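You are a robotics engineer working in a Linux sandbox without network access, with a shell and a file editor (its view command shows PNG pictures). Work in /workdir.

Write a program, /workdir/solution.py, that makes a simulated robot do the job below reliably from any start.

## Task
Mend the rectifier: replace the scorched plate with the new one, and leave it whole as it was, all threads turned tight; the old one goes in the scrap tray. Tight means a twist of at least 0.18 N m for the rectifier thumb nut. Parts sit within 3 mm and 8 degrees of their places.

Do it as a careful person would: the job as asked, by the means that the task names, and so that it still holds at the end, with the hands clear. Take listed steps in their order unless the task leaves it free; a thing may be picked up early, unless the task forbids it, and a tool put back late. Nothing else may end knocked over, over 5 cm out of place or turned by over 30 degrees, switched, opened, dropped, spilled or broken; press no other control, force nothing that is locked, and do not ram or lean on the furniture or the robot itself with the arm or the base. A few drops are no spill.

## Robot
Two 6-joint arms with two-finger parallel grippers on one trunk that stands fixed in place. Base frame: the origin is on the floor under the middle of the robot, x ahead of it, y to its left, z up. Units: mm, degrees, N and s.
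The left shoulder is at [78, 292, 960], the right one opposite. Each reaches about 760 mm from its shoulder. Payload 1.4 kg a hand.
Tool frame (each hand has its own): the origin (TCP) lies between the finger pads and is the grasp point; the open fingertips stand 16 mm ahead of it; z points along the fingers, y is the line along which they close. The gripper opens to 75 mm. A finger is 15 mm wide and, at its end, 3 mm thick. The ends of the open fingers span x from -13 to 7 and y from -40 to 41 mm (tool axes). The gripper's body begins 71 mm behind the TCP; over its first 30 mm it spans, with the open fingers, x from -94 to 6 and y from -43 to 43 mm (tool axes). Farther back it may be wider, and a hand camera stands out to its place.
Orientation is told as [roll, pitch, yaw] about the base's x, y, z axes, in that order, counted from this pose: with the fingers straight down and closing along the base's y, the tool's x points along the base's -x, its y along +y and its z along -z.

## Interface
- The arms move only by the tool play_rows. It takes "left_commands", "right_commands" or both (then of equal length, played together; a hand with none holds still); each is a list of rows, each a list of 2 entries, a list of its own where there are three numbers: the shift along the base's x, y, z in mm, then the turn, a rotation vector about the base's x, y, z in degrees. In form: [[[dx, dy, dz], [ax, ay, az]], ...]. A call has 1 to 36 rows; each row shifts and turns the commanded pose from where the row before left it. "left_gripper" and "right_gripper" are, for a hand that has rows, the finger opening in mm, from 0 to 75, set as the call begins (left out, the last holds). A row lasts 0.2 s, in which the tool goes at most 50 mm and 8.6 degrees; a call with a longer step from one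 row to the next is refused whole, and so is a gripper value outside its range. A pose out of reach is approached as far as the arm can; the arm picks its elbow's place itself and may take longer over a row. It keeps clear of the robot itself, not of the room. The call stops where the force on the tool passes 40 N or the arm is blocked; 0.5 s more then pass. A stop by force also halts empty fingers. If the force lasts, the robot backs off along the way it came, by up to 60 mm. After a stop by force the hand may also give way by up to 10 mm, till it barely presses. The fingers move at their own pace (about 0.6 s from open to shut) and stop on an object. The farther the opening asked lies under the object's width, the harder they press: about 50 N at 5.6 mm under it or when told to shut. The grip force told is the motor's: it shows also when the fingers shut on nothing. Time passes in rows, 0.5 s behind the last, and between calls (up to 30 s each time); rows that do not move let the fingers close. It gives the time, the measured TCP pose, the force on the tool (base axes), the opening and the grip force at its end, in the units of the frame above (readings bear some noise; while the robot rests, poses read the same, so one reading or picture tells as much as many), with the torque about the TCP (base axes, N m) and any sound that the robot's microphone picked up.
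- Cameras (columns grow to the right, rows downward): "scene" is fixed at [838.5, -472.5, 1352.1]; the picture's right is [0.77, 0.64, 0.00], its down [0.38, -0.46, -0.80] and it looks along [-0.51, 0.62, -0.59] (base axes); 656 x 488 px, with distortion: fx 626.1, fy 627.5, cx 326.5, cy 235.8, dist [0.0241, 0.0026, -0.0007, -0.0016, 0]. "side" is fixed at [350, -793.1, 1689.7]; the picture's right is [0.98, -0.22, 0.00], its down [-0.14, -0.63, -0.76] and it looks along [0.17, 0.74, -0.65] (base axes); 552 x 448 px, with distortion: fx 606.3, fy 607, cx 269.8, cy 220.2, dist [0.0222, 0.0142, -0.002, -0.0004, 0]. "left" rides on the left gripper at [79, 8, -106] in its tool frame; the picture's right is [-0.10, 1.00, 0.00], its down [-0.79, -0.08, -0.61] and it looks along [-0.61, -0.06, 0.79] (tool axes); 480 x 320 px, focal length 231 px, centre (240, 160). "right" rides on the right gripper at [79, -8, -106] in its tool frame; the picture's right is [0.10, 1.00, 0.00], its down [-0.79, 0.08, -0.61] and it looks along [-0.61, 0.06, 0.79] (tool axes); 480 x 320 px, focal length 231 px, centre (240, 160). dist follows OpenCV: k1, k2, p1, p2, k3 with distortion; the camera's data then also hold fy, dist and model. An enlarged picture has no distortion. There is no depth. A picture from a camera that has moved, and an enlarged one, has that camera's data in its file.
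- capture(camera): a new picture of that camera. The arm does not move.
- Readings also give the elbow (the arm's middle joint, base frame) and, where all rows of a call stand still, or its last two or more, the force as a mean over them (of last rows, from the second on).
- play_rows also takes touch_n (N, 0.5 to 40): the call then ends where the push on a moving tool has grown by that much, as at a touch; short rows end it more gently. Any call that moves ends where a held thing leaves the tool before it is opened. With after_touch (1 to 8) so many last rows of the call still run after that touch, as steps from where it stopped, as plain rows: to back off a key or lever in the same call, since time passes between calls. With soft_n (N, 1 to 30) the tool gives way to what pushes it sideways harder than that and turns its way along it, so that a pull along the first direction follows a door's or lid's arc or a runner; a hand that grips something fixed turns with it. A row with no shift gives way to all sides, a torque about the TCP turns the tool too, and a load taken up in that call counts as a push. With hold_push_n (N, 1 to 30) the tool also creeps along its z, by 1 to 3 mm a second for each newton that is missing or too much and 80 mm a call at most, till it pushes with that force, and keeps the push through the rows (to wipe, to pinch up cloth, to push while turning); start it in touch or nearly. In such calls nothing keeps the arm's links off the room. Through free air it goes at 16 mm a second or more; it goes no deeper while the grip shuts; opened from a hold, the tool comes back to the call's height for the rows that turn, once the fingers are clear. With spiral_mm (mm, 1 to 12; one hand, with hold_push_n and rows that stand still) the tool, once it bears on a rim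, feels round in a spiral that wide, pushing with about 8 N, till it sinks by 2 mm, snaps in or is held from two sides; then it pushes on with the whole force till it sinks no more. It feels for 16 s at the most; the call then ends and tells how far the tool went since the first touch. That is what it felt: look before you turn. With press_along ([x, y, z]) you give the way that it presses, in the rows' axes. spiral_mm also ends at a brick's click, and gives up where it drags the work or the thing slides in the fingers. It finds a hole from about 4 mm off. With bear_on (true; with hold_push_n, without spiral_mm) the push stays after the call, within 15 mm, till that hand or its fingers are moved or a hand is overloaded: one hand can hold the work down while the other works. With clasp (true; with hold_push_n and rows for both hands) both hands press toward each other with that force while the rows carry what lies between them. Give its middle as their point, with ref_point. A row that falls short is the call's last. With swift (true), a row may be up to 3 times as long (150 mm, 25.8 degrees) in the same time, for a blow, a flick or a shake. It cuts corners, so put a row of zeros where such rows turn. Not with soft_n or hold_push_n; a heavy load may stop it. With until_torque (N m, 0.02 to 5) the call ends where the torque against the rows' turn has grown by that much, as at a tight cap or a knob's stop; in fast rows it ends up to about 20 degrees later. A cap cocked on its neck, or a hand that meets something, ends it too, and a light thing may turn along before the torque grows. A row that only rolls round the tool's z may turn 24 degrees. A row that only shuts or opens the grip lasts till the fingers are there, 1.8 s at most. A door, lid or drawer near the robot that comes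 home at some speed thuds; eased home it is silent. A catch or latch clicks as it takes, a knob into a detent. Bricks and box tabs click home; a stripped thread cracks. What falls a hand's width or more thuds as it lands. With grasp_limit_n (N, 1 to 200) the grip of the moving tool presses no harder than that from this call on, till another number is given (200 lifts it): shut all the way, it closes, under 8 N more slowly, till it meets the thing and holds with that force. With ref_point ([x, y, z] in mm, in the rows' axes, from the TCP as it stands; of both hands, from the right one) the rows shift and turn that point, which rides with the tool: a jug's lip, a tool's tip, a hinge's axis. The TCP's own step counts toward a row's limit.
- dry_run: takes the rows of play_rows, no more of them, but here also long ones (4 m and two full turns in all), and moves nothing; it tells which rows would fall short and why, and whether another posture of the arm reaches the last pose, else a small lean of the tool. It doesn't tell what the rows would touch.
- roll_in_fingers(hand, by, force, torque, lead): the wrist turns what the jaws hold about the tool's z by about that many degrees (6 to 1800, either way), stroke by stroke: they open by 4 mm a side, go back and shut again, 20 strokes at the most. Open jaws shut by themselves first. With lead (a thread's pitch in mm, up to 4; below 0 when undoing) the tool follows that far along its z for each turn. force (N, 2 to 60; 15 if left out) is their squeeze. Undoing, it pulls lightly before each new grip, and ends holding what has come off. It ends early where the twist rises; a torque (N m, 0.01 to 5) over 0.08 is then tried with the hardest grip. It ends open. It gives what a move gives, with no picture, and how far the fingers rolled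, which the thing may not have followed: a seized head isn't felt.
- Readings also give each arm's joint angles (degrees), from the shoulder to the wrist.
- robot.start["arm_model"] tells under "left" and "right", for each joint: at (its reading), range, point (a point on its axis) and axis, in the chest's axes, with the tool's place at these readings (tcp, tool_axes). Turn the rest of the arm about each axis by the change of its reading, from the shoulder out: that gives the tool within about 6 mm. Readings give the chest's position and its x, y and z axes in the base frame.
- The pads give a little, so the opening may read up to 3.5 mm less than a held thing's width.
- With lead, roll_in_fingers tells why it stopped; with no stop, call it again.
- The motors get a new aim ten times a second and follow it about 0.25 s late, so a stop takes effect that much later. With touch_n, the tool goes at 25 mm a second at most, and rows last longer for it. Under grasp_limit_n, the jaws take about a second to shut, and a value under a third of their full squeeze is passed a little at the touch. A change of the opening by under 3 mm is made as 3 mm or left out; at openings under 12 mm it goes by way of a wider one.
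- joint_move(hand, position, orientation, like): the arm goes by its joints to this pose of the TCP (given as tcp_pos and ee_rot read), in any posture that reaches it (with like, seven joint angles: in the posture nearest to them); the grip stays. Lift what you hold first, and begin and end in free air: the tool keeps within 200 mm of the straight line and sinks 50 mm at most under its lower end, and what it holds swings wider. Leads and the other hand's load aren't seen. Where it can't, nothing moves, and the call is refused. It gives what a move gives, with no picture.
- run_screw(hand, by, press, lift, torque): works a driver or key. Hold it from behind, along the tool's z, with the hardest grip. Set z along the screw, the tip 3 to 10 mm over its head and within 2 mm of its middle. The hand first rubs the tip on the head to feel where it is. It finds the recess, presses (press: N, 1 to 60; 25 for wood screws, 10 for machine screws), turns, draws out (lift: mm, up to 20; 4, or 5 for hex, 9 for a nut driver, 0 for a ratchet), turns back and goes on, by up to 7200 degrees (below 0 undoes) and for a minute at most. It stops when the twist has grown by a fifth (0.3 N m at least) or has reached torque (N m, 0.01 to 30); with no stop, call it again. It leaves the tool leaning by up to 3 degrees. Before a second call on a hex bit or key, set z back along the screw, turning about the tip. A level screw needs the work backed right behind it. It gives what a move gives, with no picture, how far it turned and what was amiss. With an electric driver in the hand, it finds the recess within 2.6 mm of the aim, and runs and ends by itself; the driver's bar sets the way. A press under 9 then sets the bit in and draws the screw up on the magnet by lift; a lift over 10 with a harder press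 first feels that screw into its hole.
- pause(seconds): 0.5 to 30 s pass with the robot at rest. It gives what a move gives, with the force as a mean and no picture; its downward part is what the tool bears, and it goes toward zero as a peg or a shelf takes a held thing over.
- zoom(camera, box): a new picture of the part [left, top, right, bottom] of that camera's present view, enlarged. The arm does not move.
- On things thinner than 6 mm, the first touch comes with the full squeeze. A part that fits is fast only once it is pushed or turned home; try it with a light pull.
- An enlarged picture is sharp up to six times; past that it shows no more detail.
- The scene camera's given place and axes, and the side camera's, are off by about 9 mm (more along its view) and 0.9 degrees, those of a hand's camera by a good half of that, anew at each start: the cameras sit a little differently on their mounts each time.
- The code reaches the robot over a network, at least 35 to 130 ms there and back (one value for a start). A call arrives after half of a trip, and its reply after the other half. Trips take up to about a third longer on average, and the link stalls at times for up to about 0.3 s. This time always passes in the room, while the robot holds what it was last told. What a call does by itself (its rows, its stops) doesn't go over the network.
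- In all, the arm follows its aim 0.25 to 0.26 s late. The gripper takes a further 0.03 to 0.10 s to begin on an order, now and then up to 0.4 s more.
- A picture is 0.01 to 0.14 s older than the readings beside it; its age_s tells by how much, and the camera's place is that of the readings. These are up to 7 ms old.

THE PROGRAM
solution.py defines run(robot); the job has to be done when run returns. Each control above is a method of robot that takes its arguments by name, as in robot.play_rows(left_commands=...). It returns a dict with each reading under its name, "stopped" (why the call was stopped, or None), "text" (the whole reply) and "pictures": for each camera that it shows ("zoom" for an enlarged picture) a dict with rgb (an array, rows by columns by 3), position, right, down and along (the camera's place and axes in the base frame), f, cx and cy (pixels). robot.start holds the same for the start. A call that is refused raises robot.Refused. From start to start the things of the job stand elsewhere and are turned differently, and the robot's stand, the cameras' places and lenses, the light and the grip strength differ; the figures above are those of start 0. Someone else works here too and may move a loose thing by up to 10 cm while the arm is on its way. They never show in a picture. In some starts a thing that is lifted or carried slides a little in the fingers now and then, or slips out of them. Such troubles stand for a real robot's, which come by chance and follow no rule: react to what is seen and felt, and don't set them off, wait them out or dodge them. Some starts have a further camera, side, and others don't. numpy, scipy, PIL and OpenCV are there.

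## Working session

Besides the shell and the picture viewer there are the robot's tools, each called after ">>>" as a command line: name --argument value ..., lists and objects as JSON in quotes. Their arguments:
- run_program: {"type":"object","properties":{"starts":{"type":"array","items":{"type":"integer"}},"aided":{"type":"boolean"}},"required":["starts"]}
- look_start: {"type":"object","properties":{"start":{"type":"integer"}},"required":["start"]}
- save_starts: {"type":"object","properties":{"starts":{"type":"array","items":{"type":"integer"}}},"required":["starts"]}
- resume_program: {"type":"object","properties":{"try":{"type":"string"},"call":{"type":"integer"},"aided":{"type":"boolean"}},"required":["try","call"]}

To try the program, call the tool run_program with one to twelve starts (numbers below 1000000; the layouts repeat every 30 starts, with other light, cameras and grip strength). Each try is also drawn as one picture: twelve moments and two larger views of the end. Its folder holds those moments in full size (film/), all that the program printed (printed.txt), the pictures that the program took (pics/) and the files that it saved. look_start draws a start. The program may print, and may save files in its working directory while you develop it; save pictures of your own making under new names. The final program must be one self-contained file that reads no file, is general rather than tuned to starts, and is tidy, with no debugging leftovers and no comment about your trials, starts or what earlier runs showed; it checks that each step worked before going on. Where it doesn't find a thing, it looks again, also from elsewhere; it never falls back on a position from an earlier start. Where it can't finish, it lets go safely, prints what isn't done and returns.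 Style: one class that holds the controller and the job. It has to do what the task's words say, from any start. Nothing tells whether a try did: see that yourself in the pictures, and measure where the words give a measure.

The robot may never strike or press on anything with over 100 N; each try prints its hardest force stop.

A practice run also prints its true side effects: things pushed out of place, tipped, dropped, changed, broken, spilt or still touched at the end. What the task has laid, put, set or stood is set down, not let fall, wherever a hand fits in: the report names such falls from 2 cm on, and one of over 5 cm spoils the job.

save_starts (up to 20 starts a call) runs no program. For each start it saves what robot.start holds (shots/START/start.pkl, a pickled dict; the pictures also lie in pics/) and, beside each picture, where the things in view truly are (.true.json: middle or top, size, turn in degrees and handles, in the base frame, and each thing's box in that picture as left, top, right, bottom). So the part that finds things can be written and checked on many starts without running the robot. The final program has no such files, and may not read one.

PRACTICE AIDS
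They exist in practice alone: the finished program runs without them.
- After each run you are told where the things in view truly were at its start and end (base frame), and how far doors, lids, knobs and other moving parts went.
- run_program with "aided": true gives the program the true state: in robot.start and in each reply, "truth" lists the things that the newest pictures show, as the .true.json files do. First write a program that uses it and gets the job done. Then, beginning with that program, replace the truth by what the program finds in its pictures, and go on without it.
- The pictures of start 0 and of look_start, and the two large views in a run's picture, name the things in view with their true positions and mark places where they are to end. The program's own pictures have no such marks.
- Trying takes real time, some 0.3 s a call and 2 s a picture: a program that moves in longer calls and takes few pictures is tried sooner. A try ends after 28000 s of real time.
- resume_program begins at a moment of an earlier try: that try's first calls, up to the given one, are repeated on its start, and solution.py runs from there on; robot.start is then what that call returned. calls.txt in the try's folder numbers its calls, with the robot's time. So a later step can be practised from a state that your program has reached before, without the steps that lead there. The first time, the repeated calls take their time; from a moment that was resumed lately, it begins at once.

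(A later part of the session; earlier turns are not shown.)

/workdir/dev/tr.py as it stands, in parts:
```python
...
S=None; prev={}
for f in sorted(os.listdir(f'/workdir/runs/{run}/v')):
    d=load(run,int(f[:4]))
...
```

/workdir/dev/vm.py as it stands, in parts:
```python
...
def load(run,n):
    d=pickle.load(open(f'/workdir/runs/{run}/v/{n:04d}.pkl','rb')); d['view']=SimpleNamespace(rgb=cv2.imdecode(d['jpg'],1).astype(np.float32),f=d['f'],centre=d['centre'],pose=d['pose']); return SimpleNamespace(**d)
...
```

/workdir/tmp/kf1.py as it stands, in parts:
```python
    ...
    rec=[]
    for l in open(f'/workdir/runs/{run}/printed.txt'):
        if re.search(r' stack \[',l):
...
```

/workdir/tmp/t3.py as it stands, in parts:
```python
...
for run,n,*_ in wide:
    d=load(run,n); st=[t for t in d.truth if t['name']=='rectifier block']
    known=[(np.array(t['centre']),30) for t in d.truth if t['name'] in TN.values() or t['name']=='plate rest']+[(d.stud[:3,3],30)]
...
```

```bash
cd /workdir && sed -n 220,400p runs/027_start64/printed.txt | grep -v ' stack \[' | cut -c1-170
```

```text
 254  557.9       < grasp insulator S[ 25.3 -97.   -0.1]y0 G[-4.  0.  2.]y0p0 -> None tip S[ 20.6 -95.6   3.4]y0 gap 21.2 F [-0.3, 1.6, 0.7] T -0.01
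 254  557.9     put_on insulator
 257  562.4       load [-0.3 -0.  -0.4] [ 0.6  1.2 -0. ] q=0.77
 258  565.5       < settle S[ -3.3  -1.8 144.4]y30 (1.1,1.1,3.5) -> None tip S[ -2.7  -1.9 145.1]y30 gap 21.2 F [-1.6, 0.4, -0.9] T 0.0
 259  567.7       < lower 129.0 -14.4 (0,0) -> True tip S[ -3.8  -2.2 131.2]y30 gap 21.2 F [-0.1, -1.1, -0.1] T -0.01
 260  569.7       < lower 116.5 -14.4 (0,0) 4 -> True tip S[ -4.1  -1.8 118.6]y30 gap 21.2 F [-0.7, 0.1, -0.9] T 0.02
 261  571.7       < lower 104.0 -14.4 (0,0) 4 -> True tip S[ -3.5  -1.7 106.6]y30 gap 21.2 F [0.7, -0.3, 0.0] T -0.01
 262  572.7       < release  -> None tip S[ -3.5  -1.7 106.6]y30 gap 46.0 F [0.6, 0.1, -0.5] T -0.01
 264  574.3       < see_on_stud view insulator -> S[  0.   0. 105.]y-0 
 264  574.3   bring pressure ring put_on
 264  574.3     pick_up pressure ring
 264  574.3       < way_to_grip pressure ring -> (S[-64.6 -89.3   1. ]y0,G[-4.  0.  2.]y0p0,50) 
 266  579.9       bench pressure ring 20 True S[-64.6 -89.3   1. ]y1 -> S[-66.  -90.    0.4]y1 q=0.76
 269  586.0       < settle S[-69.8 -90.1   7.1]y-0 (1.6,2.0,2.0) -> None tip S[-69.5 -90.1   7.2]y-0 gap 50.1 F [-0.1, -0.9, 0.3] T 0.02
 271  588.8       < grasp pressure ring S[-65.8 -90.1   0.1]y-0 G[-4.  0.  2.]y0p0 -> None tip S[-70.8 -90.4   2.4]y-0 gap 24.8 F [-0.3, 0.9, -0.2] T 0.02
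 271  588.8     put_on pressure ring
 274  593.1       load [ 1.3 -0.1  0.1] [ 0.1 -0.2 -0. ] q=0.79
 276  598.5       < settle S[ -4.7  -2.5 143.9]y30 (1.1,1.1,3.5) -> None tip S[ -4.8  -2.8 143.9]y30 gap 24.8 F [-0.6, -0.6, -0.3] T -0.03
 277  600.8       < lower 129.0 -14.4 (0,0) -> True tip S[ -4.5  -2.8 133.1]y30 gap 24.8 F [-0.2, 0.6, 0.1] T 0.01
 278  602.7       < lower 120.5 -14.4 (0,0) 4 -> True tip S[ -5.   -3.3 122.4]y30 gap 24.8 F [-1.3, 0.4, -0.5] T 0.0
 279  604.5       < lower 112.0 -14.4 (0,0) 4 -> True tip S[ -4.2  -2.5 115.5]y30 gap 24.8 F [-0.3, 0.0, 0.0] T 0.01
 280  605.5       < release  -> None tip S[ -4.2  -2.4 115.5]y30 gap 49.9 F [0.7, -0.2, 0.7] T 0.0
 282  607.1       < see_on_stud view pressure ring -> S[  0.   0. 112.]y0 
 282  607.1   bring thumb nut put_on
 282  607.1     pick_up thumb nut
 282  607.1       < way_to_grip thumb nut -> (S[-18.6 -97.8   2.1]y0,G[-4.  0.  5.]y0p0,47.4) 
 284  613.1       bench thumb nut 20 True S[-18.6 -97.8   2.1]y1 -> S[-20.8 -98.5   2.4]y1 q=0.71
 286  617.3       < settle S[-23.4 -98.5  10.9]y0 (1.6,2.0,2.0) -> None tip S[-22.9 -98.5  11.5]y-0 gap 46.7 F [0.1, 1.0, 0.7] T -0.02
 288  619.9       < grasp thumb nut S[-19.4 -98.5   0.9]y0 G[-4.  0.  5.]y0p0 -> None tip S[-25.7 -98.4   5.1]y-0 gap 24.4 F [1.0, 0.2, -0.4] T 0.03
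 288  619.9     put_on thumb nut
 291  624.4       load [ 2.2 -0.1  0.9] [ 0. -0.  0.] q=0.74
 292  627.6       < settle S[ -5.4  -3.  146.1]y30 (1.1,1.1,3.5) -> None tip S[ -6.1  -3.8 145.1]y30 gap 24.4 F [-2.8, 1.2, -1.4] T 0.02
 293  629.8       < lower 129.0 -14.4 (0,0) -> False tip S[ -6.8  -3.8 141.3]y30 gap 24.4 F [0.1, -1.4, 5.1] T 0.02
 294  631.4       < lift_off  -> None tip S[ -6.   -3.3 151.3]y30 gap 24.4 F [-2.4, 0.6, -0.2] T -0.01
 297  632.9       load [ 2.5 -0.1  0.8] [-0.1 -0.3 -0. ] q=0.77
 298  635.9       < settle S[ -5.7  -3.2 146.2]y30 (1.1,1.1,3.5) -> None tip S[ -6.1  -3.1 146.4]y30 gap 24.4 F [0.9, -0.4, 0.1] T 0.03
 299  638.1       < lower 129.0 -14.4 (0,0) -> False tip S[ -6.5  -3.4 141.1]y30 gap 24.4 F [-1.4, -1.4, 5.6] T 0.03
 300  639.7       < lift_off  -> None tip S[ -6.6  -3.6 150.8]y30 gap 24.4 F [-2.5, 0.9, -0.9] T 0.02
 303  641.6       load [ 2.3 -0.2  0.9] [-0.3 -0.4 -0. ] q=0.76
 305  647.0       < settle S[ -4.3  -2.3 146.1]y30 (1.1,1.1,3.5) -> None tip S[ -3.7  -1.8 147.5]y30 gap 24.4 F [-1.9, 0.7, -0.8] T -0.01
 306  649.2       < lower 129.0 -14.4 (1.5,0) -> True tip S[ -4.9  -2.5 133.1]y30 gap 24.4 F [-0.1, -1.5, 0.0] T -0.01
 307  650.5       < lower 126.0 -14.4 (0,0) 4 -> True tip S[ -4.3  -2.8 130.6]y30 gap 24.4 F [-0.8, -0.7, 0.7] T -0.05
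 308  651.5       < release  -> None tip S[ -4.2  -3.  130.6]y30 gap 47.4 F [-0.2, 0.1, -0.2] T 0.01
 310  653.1       < see_on_stud view thumb nut -> S[  0.    0.  126.7]y-0 
 310  653.1   screw_on 
 312  656.5     < nut_arc  -> (-87.3,42.7) 
 314  660.0     < see_on_stud view thumb nut -> S[  0.    0.  127.2]y0 
 316  667.7     < stroke 42.7 -87.3 127.2 2.5 -> None tip S[ -2.9   3.8 132.1]y-42 gap 24.2 F [2.7, -0.5, -0.3] T 0.04
 318  676.0     < stroke 42.7 -87.3 126.9 2.5 -> None tip S[ -2.5   3.5 130.6]y-42 gap 24.6 F [0.9, -1.0, -0.4] T 0.05
 320  679.6     < see_on_stud view thumb nut -> S[  0.   0. 126.]y0 
 322  686.7     < stroke 42.7 -87.3 126.0 2.5 -> None tip S[ -3.8   4.7 129. ]y-43 gap 24.8 F [-0.6, 0.0, -0.9] T 0.04
 324  694.8     < stroke 42.7 -87.3 125.6 2.5 -> None tip S[ -3.5   3.9 131.8]y-42 gap 24.2 F [-0.8, 0.6, -1.0] T 0.05
 326  698.4     < see_on_stud view thumb nut -> S[  0.    0.  125.5]y0 
 328  703.1     < settle S[ -0.2  -4.  130.5]y87 (2.5,2.5,2.2) -> None tip S[  0.4  -3.9 131.3]y87 gap 44.2 F [-1.4, 1.2, 0.3] T 0.01
 329  707.3     < stroke 42.7 -87.3 125.5 2.5 -> None tip S[ -4.5   4.8 130.6]y-42 gap 24.4 F [-0.5, -0.2, 1.0] T 0.05
 331  715.4     < stroke 42.7 -87.3 125.1 2.5 -> None tip S[ -2.1   2.6 130.7]y-42 gap 24.8 F [-0.2, -1.2, -1.6] T 0.08
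 333  719.0     < see_on_stud view thumb nut -> S[  0.   0. 125.]y-0 
 334  724.3     < stroke 42.7 -87.3 125.0 2.5 -> None tip S[ -2.7   3.1 131.3]y-42 gap 24.4 F [-2.0, -0.4, -2.4] T 0.06
 336  732.2     < stroke 42.7 -87.3 124.6 2.5 -> None tip S[ -1.7   2.1 130.6]y-42 gap 24.2 F [-0.2, -0.3, -2.8] T 0.06
 338  735.9     < see_on_stud view thumb nut -> S[  0.    0.  123.6]y-0 
 339  741.1     < stroke 42.7 -87.3 123.6 2.5 -> None tip S[ -1.9   2.5 130.3]y-42 gap 24.6 F [-1.0, 0.3, 0.1] T 0.05
 341  749.0     < stroke 42.7 -87.3 123.3 2.5 -> None tip S[ -2.3   3.1 129.5]y-42 gap 24.6 F [-0.5, -0.4, -0.5] T 0.03
 343  752.7     < see_on_stud view thumb nut -> S[  0.    0.  122.8]y0 
 345  759.8     < stroke 42.7 -87.3 122.8 2.5 -> None tip S[ -2.2   3.2 127.7]y-42 gap 24.2 F [-0.3, 0.6, -2.7] T 0.07
 348  767.0     < settle S[ -0.2  -4.  127.5]y87 (2.5,2.5,2.2) -> None tip S[ -1.2  -3.2 129.4]y87 gap 44.2 F [-0.7, -1.1, 1.0] T -0.02
 348  767.0     tighten 122.5 42.7 -87.3 (0.0)
 350  770.2       twist 0.07 aim 67.1 is 67.9 tip S[ -2.2  -3.  129.4]y68 gap 24.6 F [0.0, -0.7, 2.2] T 0.07
 351  772.4       twist 0.01 aim 47.1 is 47.6 tip S[ -3.4  -2.7 129.2]y48 gap 24.6 F [-0.4, 0.6, 1.4] T 0.01
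 352  774.6       twist 0.05 aim 27.1 is 27.7 tip S[ -4.7  -1.4 129. ]y28 gap 24.6 F [-0.8, 1.1, 1.7] T 0.05
 353  776.8       twist 0.05 aim 7.1 is 7.6 tip S[ -5.4   0.4 128.9]y8 gap 24.6 F [-1.7, 0.6, 1.4] T 0.05
 354  779.0       twist -0.00 aim -12.9 is -12.3 tip S[ -4.9   1.5 128.9]y-12 gap 24.6 F [-1.2, -0.1, 0.1] T -0.01
 355  781.3       twist 0.07 aim -32.9 is -32.2 tip S[ -4.4   4.  128.7]y-32 gap 24.6 F [-1.2, -0.4, 1.8] T 0.06
 356  783.1       twist -0.02 aim -42.9 is -42.0 tip S[ -3.6   3.8 128.7]y-42 gap 24.6 F [0.8, 1.8, 1.3] T -0.02
 357  784.5     < tighten  -> False 
 359  788.1     < see_on_stud view thumb nut -> S[  0.    0.  122.2]y-0 
 359  788.1     tighten 122.2 42.7 -87.3 [..]
 361  792.3       twist 0.05 aim 67.1 is 67.8 tip S[ -1.1  -2.1 128.7]y68 gap 24.8 F [-1.2, 0.7, 1.7] T 0.05
 362  794.5       twist 0.04 aim 47.1 is 47.7 tip S[ -2.1  -1.6 128.7]y48 gap 24.8 F [-0.9, 0.7, 1.6] T 0.04
 363  796.7       twist 0.05 aim 27.1 is 27.5 tip S[ -2.7  -1.3 128.4]y28 gap 24.8 F [-1.2, 1.6, 0.5] T 0.05
 364  799.0       twist 0.02 aim 7.1 is 7.7 tip S[ -3.    0.1 128.3]y8 gap 24.8 F [0.7, 0.4, 2.5] T 0.02
 365  801.3       twist 0.01 aim -12.9 is -12.2 tip S[ -3.    1.1 128.1]y-12 gap 24.8 F [0.1, 0.1, 0.8] T 0.01
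 366  803.5       twist 0.06 aim -32.9 is -32.2 tip S[ -2.7   2.6 128.3]y-32 gap 24.8 F [0.7, -0.5, 0.8] T 0.06
 367  805.3       twist 0.03 aim -42.9 is -42.2 tip S[ -2.5   3.3 127.9]y-42 gap 24.8 F [-0.7, 0.6, 0.0] T 0.03
 368  806.7     < tighten  -> False 
 369  810.3     tighten 121.8 42.7 -87.3 [..]
 371  813.5       twist 0.08 aim 67.1 is 67.9 tip S[ -0.8  -1.1 128.8]y68 gap 24.4 F [0.5, -0.5, 1.6] T 0.08
 372  815.7       twist 0.06 aim 47.1 is 47.6 tip S[ -1.1  -1.3 128.7]y48 gap 24.4 F [0.6, 0.1, 2.0] T 0.06
 373  817.9       twist 0.05 aim 27.1 is 27.7 tip S[ -1.8  -0.  128.4]y28 gap 24.4 F [-0.6, 0.4, 1.5] T 0.05
 374  820.1       twist 0.05 aim 7.1 is 7.8 tip S[ -2.3   0.7 128.3]y8 gap 24.4 F [-0.4, -0.2, 0.7] T 0.05
 375  822.4       twist 0.05 aim -12.9 is -12.2 tip S[ -2.3   1.6 128.1]y-12 gap 24.4 F [0.6, -0.4, 0.6] T 0.05
 376  824.5       twist 0.07 aim -32.9 is -32.0 tip S[ -1.9   2.1 128.2]y-32 gap 24.4 F [1.4, -1.4, 0.4] T 0.07
 377  826.4       twist 0.04 aim -42.9 is -42.1 tip S[ -1.8   2.6 128.2]y-42 gap 24.4 F [1.0, -0.9, 0.5] T 0.04
 378  827.8     < tighten  -> False 
 380  831.4     < see_on_stud view thumb nut -> S[  0.    0.  120.3]y-0 
 383  838.2     < settle S[ -0.2  -4.  125.3]y87 (2.5,2.5,2.2) -> None tip S[ -0.3  -3.8 126.3]y87 gap 44.4 F [1.4, -1.1, 0.0] T -0.04
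 383  838.2     tighten 120.3 42.7 -87.3 [..]
 385  841.4       twist 0.05 aim 67.1 is 67.6 tip S[ -2.3  -3.1 126. ]y68 gap 24.6 F [1.3, -0.6, 2.5] T 0.05
 386  843.6       twist 0.07 aim 47.1 is 47.7 tip S[ -3.9  -2.6 126. ]y48 gap 24.4 F [-0.2, 0.5, 2.0] T 0.07
 387  845.9       twist 0.02 aim 27.1 is 27.7 tip S[ -4.9  -1.1 125.8]y28 gap 24.4 F [-1.7, 1.3, 1.0] T 0.02
 388  848.1       twist 0.04 aim 7.1 is 7.8 tip S[ -5.4   0.2 125.8]y8 gap 24.4 F [-1.4, 0.2, 1.1] T 0.04
 389  850.6       twist 0.04 aim -12.9 is -12.2 tip S[ -5.2   1.8 125.5]y-12 gap 24.4 F [-0.8, -0.1, 1.0] T 0.04
 390  852.8       twist 0.01 aim -32.9 is -32.3 tip S[ -4.7   4.  125.6]y-32 gap 24.4 F [-0.5, -0.5, 2.5] T 0.01
 391  854.6       twist 0.04 aim -42.9 is -42.0 tip S[ -4.2   4.7 125.6]y-42 gap 24.4 F [1.0, 0.6, 0.4] T 0.05
 392  856.0     < tighten  -> False 
 393  859.6     tighten 120 42.7 -87.3 [..]
 395  862.8       twist 0.05 aim 67.1 is 67.9 tip S[ -1.1  -1.2 125.1]y68 gap 24.8 F [1.2, -0.6, 1.8] T 0.05
 396  865.0       twist 0.06 aim 47.1 is 47.7 tip S[ -2.  -1. 125.]y48 gap 24.8 F [0.3, -0.1, 2.4] T 0.06
 397  867.2       twist 0.04 aim 27.1 is 27.7 tip S[ -2.2  -0.6 124.8]y28 gap 24.8 F [2.2, 0.1, 3.1] T 0.04
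 398  869.5       twist 0.02 aim 7.1 is 7.7 tip S[ -2.9   0.3 124.5]y8 gap 24.8 F [0.3, 0.2, 1.2] T 0.02
 399  871.7       twist 0.02 aim -12.9 is -12.2 tip S[ -2.9   1.6 124.3]y-12 gap 24.8 F [-1.3, 1.6, -0.2] T 0.02
 400  873.9       twist 0.02 aim -32.9 is -32.1 tip S[ -2.4   2.4 124.2]y-32 gap 24.8 F [1.2, -0.8, 0.5] T 0.02
 401  875.7       twist 0.05 aim -42.9 is -42.0 tip S[ -2.4   3.1 124.3]y-42 gap 24.8 F [1.6, -1.6, -0.2] T 0.06
 402  877.1     < tighten  -> False 
 404  880.7     < see_on_stud view thumb nut -> S[  0.    0.  120.9]y0 
 404  880.7     tighten 120.9 42.7 -87.3 [..]
 406  885.1       twist 0.03 aim 67.1 is 67.7 tip S[ -0.9  -0.8 125.7]y68 gap 24.6 F [1.5, -0.5, 1.5] T 0.03
 407  887.5       twist 0.02 aim 47.1 is 47.7 tip S[ -1.3  -1.  125.4]y48 gap 24.6 F [0.1, -0.4, 1.3] T 0.02
 408  889.7       twist 0.04 aim 27.1 is 27.8 tip S[ -1.9  -0.2 125.4]y28 gap 24.6 F [0.2, 0.8, 0.5] T 0.04
 409  891.9       twist 0.03 aim 7.1 is 7.7 tip S[ -2.3   0.8 125.1]y8 gap 24.6 F [-0.5, 0.5, 0.1] T 0.03
 410  894.1       twist 0.16 aim -12.9 is -11.8 tip S[ -2.5   1.6 125.2]y-12 gap 24.6 F [-1.1, 0.4, 0.4] T 0.16
 411  895.7       twist 0.12 aim -18.9 is -17.3 tip S[ -2.1   1.5 124.4]y-17 gap 24.6 F [-1.8, 0.1, 2.3] T 0.12
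 412  897.3       twist 0.15 aim -24.9 is -23.5 tip S[ -2.    2.  124.4]y-24 gap 24.6 F [-1.4, -0.6, 5.5] T 0.15
 413  899.1       twist 0.23 aim -30.9 is -28.9 tip S[ -2.    1.9 124.2]y-29 gap 24.6 F [-2.3, -0.6, 1.3] T 0.22
 414  900.7       twist 0.25 aim -36.9 is -34.7 tip S[ -1.8   2.2 124.2]y-35 gap 24.6 F [-1.1, -0.1, 3.0] T 0.25
 415  902.3       twist 0.28 aim -42.9 is -40.8 tip S[ -1.9   2.8 124.3]y-41 gap 24.6 F [-0.5, 0.3, 4.2] T 0.28
 416  903.7     < tighten  -> False 
 417  907.3     tighten 120.5 42.7 -87.3 [..]
 419  910.1       twist 0.41 aim 81.1 is 83.5 tip S[ -0.7  -1.6 124.9]y83 gap 24.2 F [-0.6, -0.2, 3.4] T 0.41
 420  911.5     < tighten  -> True 
 421  912.4     < release 44 -> None tip S[ -0.8  -1.5 125.6]y83 gap 44.2 F [-1.9, 0.7, -0.6] T 0.01
 421  912.4   inspect 
 423  917.4     < see_on_stud view thumb nut -> S[  0.    0.  120.4]y0 
 424  917.4     insp plate 40 -2.3 q=0.88
 424  917.4     insp plate 56 0.1 q=0.88
 424  917.4     insp new plate 72 -0.1 q=0.87
 424  917.4     insp plate 88 -0.6 q=0.87
 424  917.4     insp red lug 96 7.4 q=0.88
 424  917.4   XX inspect  RuntimeError('the red lug has turned on the stud') tip S[ -3.8 -15.1 152.8]y2 gap 44.2 F [1.1, -0.1, -0.8] T 0.0
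 424  917.4 XX put_together  RuntimeError('the red lug has turned on the stud') tip S[ -3.8 -15.1 152.8]y2 gap 44.2 F [1.1, -0.1, -0.8] T 0.0
Trouble: the red lug has turned on the stud
 424  917.4 recover 
 424  917.4   let_go 
 424  917.4 put_together 
 424  917.4   bring thumb nut park
 424  917.4     take_off thumb nut
 424  917.4       unscrew 
 426  921.6         < nut_arc  -> (-87.4,42.6) 
 428  925.0         < see_on_stud view thumb nut -> S[  0.    0.  120.1]y-0 
 430  930.1         < settle S[ -3.    2.6 125.1]y-41 (2.5,2.5,2.2) -> None tip S[ -4.    3.8 125.9]y-41 gap 44.2 F [0.5, 0.4, 0.1] T 0.01
 431  934.4         < stroke -87.4 42.6 120.1 12.0 -> None tip S[ -1.   -3.4 125.9]y88 gap 24.2 F [-1.5, 0.9, -0.5] T -0.03
 433  942.2         < stroke -87.4 42.6 120.5 0 -> None tip S[ -0.2  -4.7 125.7]y88 gap 24.6 F [-0.5, 0.3, 0.3] T -0.09
 435  950.1         < stroke -87.4 42.6 120.8 0 -> None tip S[ -0.1  -4.4 126. ]y88 gap 24.6 F [0.6, -1.1, 0.6] T -0.08
 437  953.8         < see_on_stud view thumb nut -> S[  0.    0.  120.6]y-0 
 438  959.1         < stroke -87.4 42.6 120.6 0 -> None tip S[ -0.   -3.9 126. ]y88 gap 24.2 F [-0.3, 0.0, 0.5] T -0.09
 440  966.9         < stroke -87.4 42.6 121.0 0 -> None tip S[  0.2  -4.9 126.5]y88 gap 24.4 F [-0.8, 0.2, 0.1] T -0.02
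 442  974.8         < stroke -87.4 42.6 121.3 0 -> None tip S[  0.   -5.5 124.8]y88 gap 24.8 F [-2.4, 0.1, 0.0] T -0.07
 444  978.5         < see_on_stud view thumb nut -> S[  0.    0.  121.4]y-0 
 445  983.7         < stroke -87.4 42.6 121.4 0 -> None tip S[  0.1  -5.2 126.8]y88 gap 24.6 F [-0.8, 0.1, 0.0] T -0.1
```

```bash
cd /workdir && cat > dev/yw.py <<'E'
"""yw.py run [from to]: true yaw of block and the plates/lug on the stud, whenever one changes"""
import sys,os,re,pickle,numpy as np
def rows(run):
    out=[]
    for f in sorted(os.listdir(f'/workdir/runs/{run}/v')):
        d=pickle.load(open(f'/workdir/runs/{run}/v/{f}','rb'))
        if d['truth']: out.append((int(f[:4]),d['truth']))
    return out
def ctx(run):
    c={}; cur=''
    for l in open(f'/workdir/runs/{run}/printed.txt'):
        m=re.match(r'\s*(\d+)\s+[\d.]+\s+(take_off|put_on|pick_up|screw_on|inspect|tighten|park|recover|scrap )(.*)',l)
        if m: c[int(m[1])]=(m[2]+m[3])[:22]
    return c
for run in sys.argv[1].split(','):
    a,b=(int(sys.argv[2]),int(sys.argv[3])) if len(sys.argv)>2 else (0,9999)
    c=ctx(run); st={}; B=None; print('==',run)
    for n,tr in rows(run):
        for t in tr:
            if t['name']=='rectifier block': B=t
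        if B is None: continue
        ch=[]; new={'B':B['yaw']+45}
        for t in tr:
            if 'centre' in t and ('plate' in t['name'] and 'spacer' not in t['name'] or 'lug' in t['name']) and np.hypot(*np.subtract(t['centre'],B['centre'])[:2])<20 and t['centre'][2]<860:
                k=('L' if 'lug' in t['name'] else 'P')+str(int(round((t['centre'][2]-744)/8)*8)); new[k]=(t['yaw']+45+180)%360-180
                if k=='L96': new['tilt']=t['tilt']
        for k,v in new.items():
            if abs(st.get(k,0)-v)>=(1 if k!='tilt' else 2): ch.append(f'{k}={v:.0f}'); st[k]=v
        if ch and a<=n<=b: print(n,c[max([k for k in c if k<n],default=min(c))],'|',*ch)
E
python dev/yw.py 027_start64,027_start67,027_start74,027_start61,027_start43,027_start66
```

```text
== 027_start64
115 park pressure ring | L96=1
126 park insulator | L96=0 tilt=8
128 take_off red lug | L96=1 tilt=11
249 put_on red lug | L96=0 tilt=4
264 put_on insulator | tilt=0
273 put_on pressure ring | L96=7
423 inspect  | B=-2 L32=-2 P40=-2 P56=-2 P72=-2 P88=-3 L96=4
497 park pressure ring | P88=-2
508 park insulator | tilt=9
510 take_off red lug | L96=6 tilt=11
536 put_on red lug | L96=-2 tilt=1
548 park red lug | P88=-1
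565 put_on red lug | tilt=10
595 put_on red lug | tilt=5
610 put_on insulator | tilt=0
617 put_on pressure ring | P88=1 L96=3
653 put_on thumb nut | B=-3
676 screw_on  | L32=-3 P40=-3 P56=-3
681 screw_on  | P72=-3 P88=0
772 inspect  | B=-6 L32=-6 P40=-6 P56=-6 P72=-6 P88=-3 L96=-1
== 027_start67
137 park insulator | L96=-8 tilt=6
270 put_on red lug | P88=22
280 put_on red lug | L96=1 tilt=4
295 put_on insulator | tilt=0
445 inspect  | P88=21 L96=0
460 take_off thumb nut | B=2 L32=2 P40=2 P56=2 P72=2 P88=24 L96=2
522 park insulator | L96=3 tilt=6
524 take_off red lug | L96=4 tilt=10
563 put_on plate | P88=-1
581 put_on red lug | L96=-1
598 put_on insulator | L96=0 tilt=0
614 put_on pressure ring | L96=-1
667 screw_on  | B=1
732 tighten 120.9 50.4 -79 | B=-1 L32=-1 P40=-1 P56=-1 P72=-1 P88=-4 L96=-4
738 inspect  | B=0 L32=0 P40=0 P56=0 P72=0 P88=-3 L96=-3
== 027_start74
144 park insulator | L96=-9 tilt=10
146 take_off red lug | L96=-10
267 put_on red lug | L96=0
274 put_on insulator | P88=5 L96=7
282 put_on insulator | tilt=0
300 put_on pressure ring | P88=6
340 screw_on  | P88=5
352 screw_on  | P88=6
386 tighten 122.1 36.5 -93 | P88=5
425 inspect  | B=-1 L32=-1 P40=-1 P56=-1 P72=-1 P88=4 L96=6
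488 park thumb nut | P88=5
511 park insulator | tilt=6
513 take_off red lug | L96=8 tilt=11
541 put_on red lug | L96=0 tilt=9
558 put_on insulator | tilt=0
616 screw_on  | P88=4
695 inspect  | B=-4 L32=-3 P40=-3 P56=-3 P72=-3 P88=2 L96=-3
== 027_start61
142 park insulator | L96=-6 tilt=5
144 take_off red lug | L96=-1 tilt=11
249 put_on plate | P88=90
266 put_on red lug | L96=0 tilt=5
283 put_on insulator | tilt=0
348 screw_on  | L96=-1
433 tighten 121.4 41.1 -88 | P88=89
451 inspect  | L96=-2
== 027_start43
87 take_off thumb nut | B=1 L32=1 P40=1 P56=1 P88=1 L96=1 P72=1
106 park thumb nut | B=2 L32=2 P40=2 P56=2 P88=2 L96=2 P72=2
129 park insulator | tilt=4
131 take_off red lug | L96=3 tilt=11
250 put_on red lug | tilt=8
265 put_on insulator | tilt=0
306 screw_on  | P72=1 P88=1 L96=2
311 screw_on  | B=0 L32=0 P40=0 P56=0 P72=0 P88=0 L96=1
316 screw_on  | P72=-1 P88=-1
321 screw_on  | B=-1 L32=-1 P40=-1 P56=-1 P72=-2 P88=-2 L96=0
392 inspect  | B=-3 L32=-3 P40=-3 P56=-3 P72=-3 P88=-3 L96=-2
== 027_start66
124 park insulator | L96=1 tilt=7
146 park plate | P56=1 P72=1
190 put_on new plate | P56=0 P72=0
241 put_on red lug | L96=0
256 put_on insulator | L96=1 tilt=0
392 tighten 121.6 49.4 -80 | L96=0
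407 inspect  | B=-1 L32=-1 P40=-1 P56=-1 P72=-1 P88=-1 L96=-1
```

```bash
cd /workdir && python dev/yw.py 027_start68,027_start69,027_start80,027_start81,027_start70 | grep -v "screw_on  |\|tighten" | cut -c1-120
```

```text
== 027_start68
131 park thumb nut | L96=1
146 park pressure ring | L96=2
160 park insulator | L96=-6 tilt=9
283 put_on red lug | L96=0 tilt=11
303 put_on insulator | L96=-1 tilt=0
333 put_on thumb nut | P88=1 L96=1
== 027_start69
137 park insulator | L96=-11 tilt=6
147 recover  | L96=-8 tilt=8
158 recover  | P88=1 L96=-7 tilt=5
262 put_on plate | P88=0
279 put_on red lug | L96=-1
294 put_on insulator | tilt=0
447 inspect  | L32=-2 P40=-2 P56=-2 P72=-2 P88=-2 L96=-3
== 027_start80
20 recover  | L96=1
55 take_off thumb nut | L96=0
127 park insulator | L96=3 tilt=3
193 put_on new plate | P72=-1
230 put_on plate | P72=0
247 put_on red lug | L96=0 tilt=10
262 put_on insulator | tilt=0
270 put_on pressure ring | L96=-1
400 inspect  | B=-2 L32=-2 P40=-2 P56=-2 P72=-2 P88=-2 L96=-3
== 027_start81
174 park thumb nut | L96=1
187 park pressure ring | L96=4
200 park insulator | L96=1 tilt=7
324 put_on red lug | L96=0 tilt=1
336 recover  | P88=-3 L96=-2 tilt=11
368 put_on red lug | L96=0
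384 put_on insulator | tilt=0
407 put_on thumb nut | P88=-2 L96=5
579 inspect  | P88=-3 L96=4
== 027_start70
144 park pressure ring | L96=1
155 park insulator | tilt=9
278 put_on red lug | L96=0
296 put_on insulator | tilt=0
304 put_on pressure ring | P88=1 L96=11
436 inspect  | B=-1 L32=-1 P40=-1 P56=-1 P72=-2 P88=-2 L96=5
450 take_off thumb nut | B=13 L32=13 P40=13 P56=13 P72=13 P88=13 L96=20
467 take_off thumb nut | L96=19
484 take_off thumb nut | P88=12
500 park thumb nut | P88=13
522 park insulator | tilt=7
550 put_on red lug | L96=-2 tilt=10
568 put_on insulator | L96=-1 tilt=0
576 put_on pressure ring | P88=11 L96=-3
714 inspect  | L96=-4
737 take_off thumb nut | P72=13
800 park insulator | L96=-10 tilt=8
836 recover  | B=15 L32=19 P40=19 P56=19 P72=37
889 put_on new plate | P72=19
925 put_on plate | P88=19
943 put_on red lug | L96=19
959 put_on insulator | tilt=0
966 put_on pressure ring | P88=43 L96=29
1129 take_off thumb nut | P72=19
1175 park pressure ring | P88=49 L96=39
1186 park insulator | tilt=9
1199 park red lug | P88=33
1232 put_on plate | P88=18
1250 put_on red lug | L96=18 tilt=7
1267 put_on insulator | tilt=0
1269 pick_up pressure ring | P88=19 L96=24 tilt=10
1275 put_on pressure ring | P88=40 L96=56 tilt=0
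1283 put_on pressure ring | P88=41 L96=57
1406 inspect  | B=12 L32=16 P40=16 P56=16 P72=16 P88=38 L96=54
1455 take_off thumb nut | P72=17
1471 park thumb nut | P88=39
1498 park insulator | P88=38 L96=56 tilt=4
1509 park red lug | P88=39
1541 put_on plate | P88=16
1557 put_on red lug | L96=16 tilt=10
1565 put_on insulator | P88=18
1573 put_on insulator | tilt=0
1592 pick_up thumb nut | P88=20 L96=22 tilt=12
1600 recover  | P88=19 L96=18 tilt=0
1624 pick_up thumb nut | L32=17 P40=17 P56=17
1656 put_on thumb nut | P88=20 L96=19
1671 put_on thumb nut | L96=20
```

```bash
cd /workdir && for s in 43 61 64 66 67 68 69 70 74 80 81; do echo "== $s"; grep "way_to_grip" runs/027_start$s/printed.txt | sed 's/ *< way_to_grip//; s/G\[.*\]y/ Gy/' | awk '{$2=""; print}' | head -14 | tr '\n' ';' | cut -c1-900; echo; done
```

```text
== 43
176  new plate -> (S[-150.7 4.1 16.8]y-2, Gy0p0,72);195  spacer -> (S[ -5.2 -140.1 0.2]y0, Gy0p0,38);214  plate -> (S[-140.1 -82.3 0.6]y-0, Gy0p0,72);231  red lug -> (S[-86.2 -62. 0.9]y1, Gy0p0,71);250  insulator -> (S[-43. -91.5 0.5]y0, Gy0p0,46);265  pressure ring -> (S[ 36.7 -94.8 1. ]y0, Gy0p0,50);280  thumb nut -> (S[ -4.9 -94.1 1.2]y0, Gy0p0,47.4);

== 61
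195  new plate -> (S[-149.3 -2. 16.9]y-0, Gy0p0,72);214  spacer -> (S[ -12.2 -142. -0.1]y0, Gy0p0,38);232  plate -> (S[ -75. -134.4 1.6]y-90, Gy0p0,72);249  red lug -> (S[-121. -73.7 0.5]y2, Gy0p0,71);266  insulator -> (S[ 18. -92.3 1.2]y0, Gy0p0,46);283  pressure ring -> (S[-72.7 -78.2 1. ]y0, Gy0p0,50);300  thumb nut -> (S[-23.9 -95.3 1.3]y0, Gy0p0,47.4);

== 64
177  new plate -> (S[-149.4 -4.4 18. ]y-0, Gy0p0,72);196  spacer -> (S[ -5.6 -141.1 -0.6]y0, Gy0p0,38);214  plate -> (S[-161.7 -95.2 1. ]y0, Gy0p0,72);231  red lug -> (S[-103.8 -76.3 0.7]y2, Gy0p0,71);249  insulator -> (S[ 25.7 -96.1 1.4]y0, Gy0p0,46);264  pressure ring -> (S[-64.6 -89.3 1. ]y0, Gy0p0,50);282  thumb nut -> (S[-18.6 -97.8 2.1]y0, Gy0p0,47.4);519  red lug -> (S[-108.7 -75.5 0.1]y3, Gy0p0,71);548  red lug -> (S[-113.4 -77.3 0. ]y1, Gy0p0,71);578  red lug -> (S[-110.1 -77.4 -0.3]y3, Gy0p0,71);595  insulator -> (S[ 29.5 -92.6 0.5]y0, Gy0p0,46);610  pressure ring -> (S[-62.4 -89. 0.3]y0, Gy0p0,50);625  thumb nut -> (S[-11. -96.2 0.6]y0, Gy0p0,47.4);

== 66
171  new plate -> (S[-151.4 -0.9 16.6]y-0, Gy0p0,72);190  spacer -> (S[ 0.6 -140.1 1. ]y0, Gy0p0,38);207  plate -> (S[-147.7 -88.2 0.6]y1, Gy0p0,72);224  red lug -> (S[ 39.7 -78.8 1.6]y-0, Gy0p0,71);241  insulator -> (S[-93.3 -70.9 0.8]y0, Gy0p0,46);256  pressure ring -> (S[-48.8 -94.6 1.9]y0, Gy0p0,50);272  thumb nut -> (S[ -2.3 -93.3 2.4]y0, Gy0p0,47.4);

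== 67
187  new plate -> (S[-151.5 -0.2 17.6]y0, Gy0p0,72);206  spacer -> (S[ 31.3 -132. 0.1]y0, Gy0p0,38);224  plate -> (S[-148.3 -85.9 1.6]y1, Gy0p0,72);243  red lug -> (S[-91.8 -65.5 1.7]y-1, Gy0p0,71);246  red lug -> (S[-71. -90.5 13.6]y86, Gy0p0,60);248  red lug -> (S[ -54. -111.3 19.3]y-146, Gy180p0,71);250  red lug -> (S[ -68.6 -102.7 19.7]y-137, Gy180p0,71);252  red lug -> (S[ -69.8 -103. 19.6]y114, Gy0p0,71);254  red lug -> (S[ -44.8 -111.1 20.4]y120, Gy180p0,71);263  red lug -> (S[-78.4 9.8 -0.1]y-6, Gy0p0,71);280  insulator -> (S[ 40.7 -88.5 2. ]y0, Gy0p0,46);295  pressure ring -> (S[-48.3 -93.2 1.8]y0, Gy0p0,50);312  thumb nut -> (S[ -2.1 -93.3 2.1]y0, Gy0p0,47.4);546  plate -> (S[-152.8 -90.7 0.6]y1, Gy0p0,72);

== 68
207  new plate -> (S[-149.3 -0.4 17.7]y-0, Gy0p0,72);226  spacer -> (S[ -46.5 -134. -0.1]y0, Gy0p0,38);244  plate -> (S[ 49.9 -92.1 2.2]y0, Gy0p0,72);266  red lug -> (S[-133.4 -74.2 1.7]y1, Gy0p0,71);283  insulator -> (S[-90.9 -70.8 2.4]y0, Gy0p0,46);303  pressure ring -> (S[ -8.2 -94.6 3.5]y0, Gy0p0,50);325  thumb nut -> (S[-48.8 -86.4 4. ]y0, Gy0p0,47.4);

== 69
208  new plate -> (S[-150.2 -4.4 16.3]y0, Gy0p0,72);227  spacer -> (S[-55.2 -71.2 -0.4]y15, Gy0p0,38);245  plate -> (S[-161.6 -137.2 0.2]y1, Gy0p0,72);262  red lug -> (S[-113.9 -130.3 0.3]y1, Gy0p0,60);279  insulator -> (S[ -78.9 -136.7 0.2]y0, Gy0p0,46);294  pressure ring -> (S[-131. -89.7 0.7]y0, Gy0p0,50);310  thumb nut -> (S[-81.2 -80.2 0.6]y0, Gy0p0,47.4);

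== 70
206  new plate -> (S[-149.5 0.1 20.1]y-0, Gy0p0,72);225  spacer -> (S[ -6.4 -143.6 -0.2]y0, Gy0p0,38);243  plate -> (S[ -94.5 -143.1 3.3]y-0, Gy0p0,72);261  red lug -> (S[ 31.3 -82.5 3.5]y-1, Gy0p0,71);278  insulator -> (S[-105.8 -78.3 2.7]y0, Gy0p0,46);296  pressure ring -> (S[-57.3 -87.2 3.6]y0, Gy0p0,50);312  thumb nut -> (S[ -9.8 -94.7 3.6]y0, Gy0p0,47.4);533  red lug -> (S[ 43.9 -78.4 1.1]y-0, Gy0p0,71);550  insulator -> (S[-93.5 -80.5 0.9]y0, Gy0p0,46);568  pressure ring -> (S[-46.8 -89. 1.4]y0, Gy0p0,50);585  thumb nut -> (S[ 2.4 -96.7 1.4]y0, Gy0p0,47.4);868  new plate -> (S[ 45.7 -151.1 0.5]y-0, Gy0p0,72);889  spacer -> (S[ -38.5 -120.6 0.8]y0, Gy0p0,38);908  plate -> (S[-102.8 -110.5 0.6]y-20, Gy0p0,72);

== 74
193  new plate -> (S[-149. -2.9 18.7]y0, Gy0p0,72);212  spacer -> (S[ -36.5 -132.4 0.3]y0, Gy0p0,38);230  plate -> (S[-145.5 -85.8 1.1]y-0, Gy0p0,72);248  red lug -> (S[-89.7 -64.2 1.2]y6, Gy0p0,71);267  insulator -> (S[-47.2 -86. 1.4]y0, Gy0p0,46);282  pressure ring -> (S[ 36.9 -93.8 2. ]y0, Gy0p0,50);300  thumb nut -> (S[ -0.4 -93.9 2.8]y0, Gy0p0,47.4);524  red lug -> (S[-88.7 -64.4 0.6]y4, Gy0p0,71);541  insulator -> (S[-43.5 -95.4 0.6]y0, Gy0p0,46);558  pressure ring -> (S[ 39.2 -96.3 1.3]y0, Gy0p0,50);573  thumb nut -> (S[ 0.6 -93.7 1.5]y0, Gy0p0,47.4);

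== 80
175  new plate -> (S[-150.8 -4.8 17. ]y0, Gy0p0,72);193  spacer -> (S[ -34.9 -137.3 0.5]y0, Gy0p0,38);211  plate -> (S[ 79.3 -139.8 0.6]y0, Gy0p0,72);230  red lug -> (S[-98.5 -70.6 0.3]y-1, Gy0p0,71);247  insulator -> (S[ 44.8 -93.4 1.6]y0, Gy0p0,46);262  pressure ring -> (S[-47. -90. 0.5]y0, Gy0p0,50);279  thumb nut -> (S[ 0.9 -95.8 1.1]y0, Gy0p0,47.4);

== 81
253  new plate -> (S[-150.4 -3.5 18.5]y-0, Gy0p0,72);272  spacer -> (S[ -62.9 -133.1 -0.1]y0, Gy0p0,38);290  plate -> (S[ 33.6 -93.3 2.5]y1, Gy0p0,72);307  red lug -> (S[-145.4 -72.8 2.3]y-1, Gy0p0,71);351  red lug -> (S[-146.4 -72.7 0.4]y3, Gy0p0,71);368  insulator -> (S[-106.4 -79.4 2.6]y0, Gy0p0,46);384  pressure ring -> (S[-25.6 -94.5 3.5]y0, Gy0p0,50);400  thumb nut -> (S[-66. -87. 3.4]y0, Gy0p0,47.4);
```

```bash
cd /workdir && grep -E "^ *(126[7-9]|127[0-5]|159[0-9]|1600) " runs/027_start70/printed.txt | cut -c1-200; ls runs/027_start70/film; grep -E "^ *(24[3-9]|25[0-9]|26[0-9]) " runs/027_start67/printed.txt | cut -c1-200
```

```text
1267 2900.3       stack [440.1  97.3 737. ] d [-0.3 -0.8 -0. ] fix [ 0.2  0.4 -0.1] yaw -25.6 (-1, 0, 1) q=0.88
1267 2900.3       < see_on_stud view insulator -> S[  0.    0.  103.5]y0 
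1267 2900.3   bring pressure ring put_on
1267 2900.3     pick_up pressure ring
1267 2900.3       < way_to_grip pressure ring -> (S[-45.2 -76.5   1.1]y0,G[-4.  0.  2.]y0p0,50) 
1269 2906.4       bench pressure ring 20 True S[-45.2 -76.5   1.1]y0 -> S[-46.9 -78.4   1.4]y0 q=0.80
1271 2910.8       < settle S[-50.1 -78.5   7.6]y0 (1.6,2.0,2.0) -> None tip S[-49.2 -78.8   8.3]y0 gap 50.2 F [-0.8, -0.4, 0.1] T 0.02
1273 2914.0       < grasp pressure ring S[-46.1 -78.5   0.6]y0 G[-4.  0.  2.]y0p0 -> None tip S[-48.6 -79.2   5.3]y-0 gap 24.6 F [-1.3, 0.4, 1.0] T -0.02
1273 2914.0     put_on pressure ring
1275 2918.7       stack [440.3  98.2 737. ] d [ 0.2  0.9 -0. ] fix [-0.1 -0.5  0.1] yaw -25.6 (-1, 0, 1) q=0.87
1590 3641.4       stack [440.6 100.5 737. ] d [ 0.2 -0.  -0. ] fix [-0.1  0.   0.2] yaw -27.7 (-1, 0, 1) q=0.89
1590 3641.4       < see_on_stud view pressure ring -> S[  0.    0.  113.1]y0 
1590 3641.4   bring thumb nut put_on
1590 3641.4     pick_up thumb nut
1590 3641.4       < way_to_grip thumb nut -> (S[ 12.7 -86.3   0.7]y0,G[-4.  0.  5.]y0p0,47.4) 
1592 3647.3       bench thumb nut 20 True S[ 12.7 -86.3   0.7]y1 -> S[ 11.6 -86.8   0.7]y1 q=0.78
1594 3651.8       < settle S[  7.9 -86.8  10.3]y-0 (1.6,2.0,2.0) -> None tip S[  8.9 -87.9  12.2]y-0 gap 46.7 F [-1.3, -0.1, 1.1] T 0.01
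1596 3654.8       < grasp thumb nut S[ 11.9 -86.8   0.3]y-0 G[-4.  0.  5.]y0p0 -> None tip S[  6.7 -86.5   5.3]y-0 gap 24.6 F [0.0, -0.3, 0.1] T -0.01
1596 3654.8     put_on thumb nut
1597 3657.5       !! play_rows stopped in row 9 (left hand): the held thing left the tool; the commanded pose is now the measured one []
1597 3657.5     XX put_on thumb nut RuntimeError('stopped in row 9 (left hand): the held thing left the tool; the commanded pose is now the measured one') tip S[  8.7 -85.8 148.5]y-0 gap 0.0 F [-0.3, 
1597 3657.5   XX bring thumb nut put_on RuntimeError('stopped in row 9 (left hand): the held thing left the tool; the commanded pose is now the measured one') tip S[  8.7 -85.8 148.5]y-0 gap 0.0 F [-0
1597 3657.5 XX put_together  RuntimeError('stopped in row 9 (left hand): the held thing left the tool; the commanded pose is now the measured one') tip S[  8.7 -85.8 148.5]y-0 gap 0.0 F [-0.3, -0.4, -
1597 3657.5 recover 
1597 3657.5   let_go 
1598 3658.7     < release  -> None tip S[  8.7 -86.2 147.6]y-0 gap 47.5 F [0.2, 0.6, -0.1] T -0.01
00_0s.png
01_84s.png
02_177s.png
03_452s.png
04_773s.png
05_1067s.png
06_1461s.png
07_1937s.png
08_2518s.png
09_3098s.png
10_3618s.png
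11_4058s.png
 243  525.1       stack [499.9 184.7 738.8] d [ 0.4  0.3 -0.1] fix [-0.2 -0.2 -0.4] yaw -43.7 (-1, 0, 1) q=0.93
 243  525.1       < see_on_stud view plate -> S[ 0.   0.  88.1]y0 
 243  525.1   bring red lug put_on
 243  525.1     pick_up red lug
 243  525.1       < way_to_grip red lug -> (S[-91.8 -65.5   1.7]y-1,G[ -4.  -13.5   2. ]y0p0,71) 
 245  533.2       bench red lug 20 False S[-91.8 -65.5   1.7]y-1 -> S[-73.5 -88.1   4.7]y102 q=0.37
 246  533.2       bench red lug 60 True S[-91.8 -65.5   1.7]y-1 -> S[-71.  -90.5  13.6]y86 q=0.65
 246  533.2       < way_to_grip red lug -> (S[-71.  -90.5  13.6]y86,G[ -4.  -13.5   2. ]y0p0,60) 
 248  541.6       bench red lug 20 True S[-71.  -90.5  13.6]y86 -> S[ -54.  -111.3   19.3]y-146 q=0.53
 248  541.6       < way_to_grip red lug -> (S[ -54.  -111.3   19.3]y-146,G[  4.  -13.5   2. ]y180p0,71) 
 250  546.8       bench red lug 20 True S[ -54.  -111.3   19.3]y-146 -> S[ -68.6 -102.7   19.7]y-137 q=0.53
 250  546.8       < way_to_grip red lug -> (S[ -68.6 -102.7   19.7]y-137,G[  4.  -13.5   2. ]y180p0,71) 
 252  550.2       bench red lug 20 True S[ -68.6 -102.7   19.7]y-137 -> S[ -69.8 -103.    19.6]y114 q=0.53
 252  550.2       < way_to_grip red lug -> (S[ -69.8 -103.    19.6]y114,G[ -4.  -13.5   2. ]y0p0,71) 
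 254  556.0       bench red lug 20 True S[ -69.8 -103.    19.6]y114 -> S[ -44.8 -111.1   20.4]y120 q=0.53
 254  556.0       < way_to_grip red lug -> (S[ -44.8 -111.1   20.4]y120,G[  4.  -13.5   2. ]y180p0,71) 
 257  565.9       bench red lug 20 False S[ -44.8 -111.1   20.4]y120 -> S[-34.7 -92.2  14.7]y-158 q=0.17
 258  565.9       bench red lug 60 False S[ -44.8 -111.1   20.4]y120 -> S[-56.4 -78.3  20.9]y119 q=0.55
 258  565.9       find red lug
 260  573.4         bench red lug 100 False S[ -41.8 -195.     0. ]y29 -> S[-71.5 -92.1  25.6]y64 q=0.53
 261  573.4         bench red lug 100 True S[-119.4  -55.     0. ]y29 -> S[-77.   13.6  -5.7]y-28 q=0.61
 261  573.4         look_closely red lug 0.6
 263  583.7           bench red lug 30 True S[-79.   11.8  -2.3]y-28 -> S[-78.3   9.8  -0.2]y-6 q=0.68
 263  583.7         < look_closely  -> True 
 263  583.7       < way_to_grip red lug -> (S[-78.4   9.8  -0.1]y-6,G[ -4.  -13.5   2. ]y0p0,71) 
 265  588.9       bench red lug 20 True S[-78.4   9.8  -0.1]y-6 -> S[-78.6   8.9   0.4]y-6 q=0.85
 268  594.6       < grasp red lug S[-78.3   8.9   0.2]y-6 G[ -4.  -13.5   2. ]y0p0 -> None tip S[-85.6  -4.1   1.9]y-6 gap 47.7 F [-1.1, -0.5, -0.2] T -0.03
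 268  594.6     put_on red lug
```

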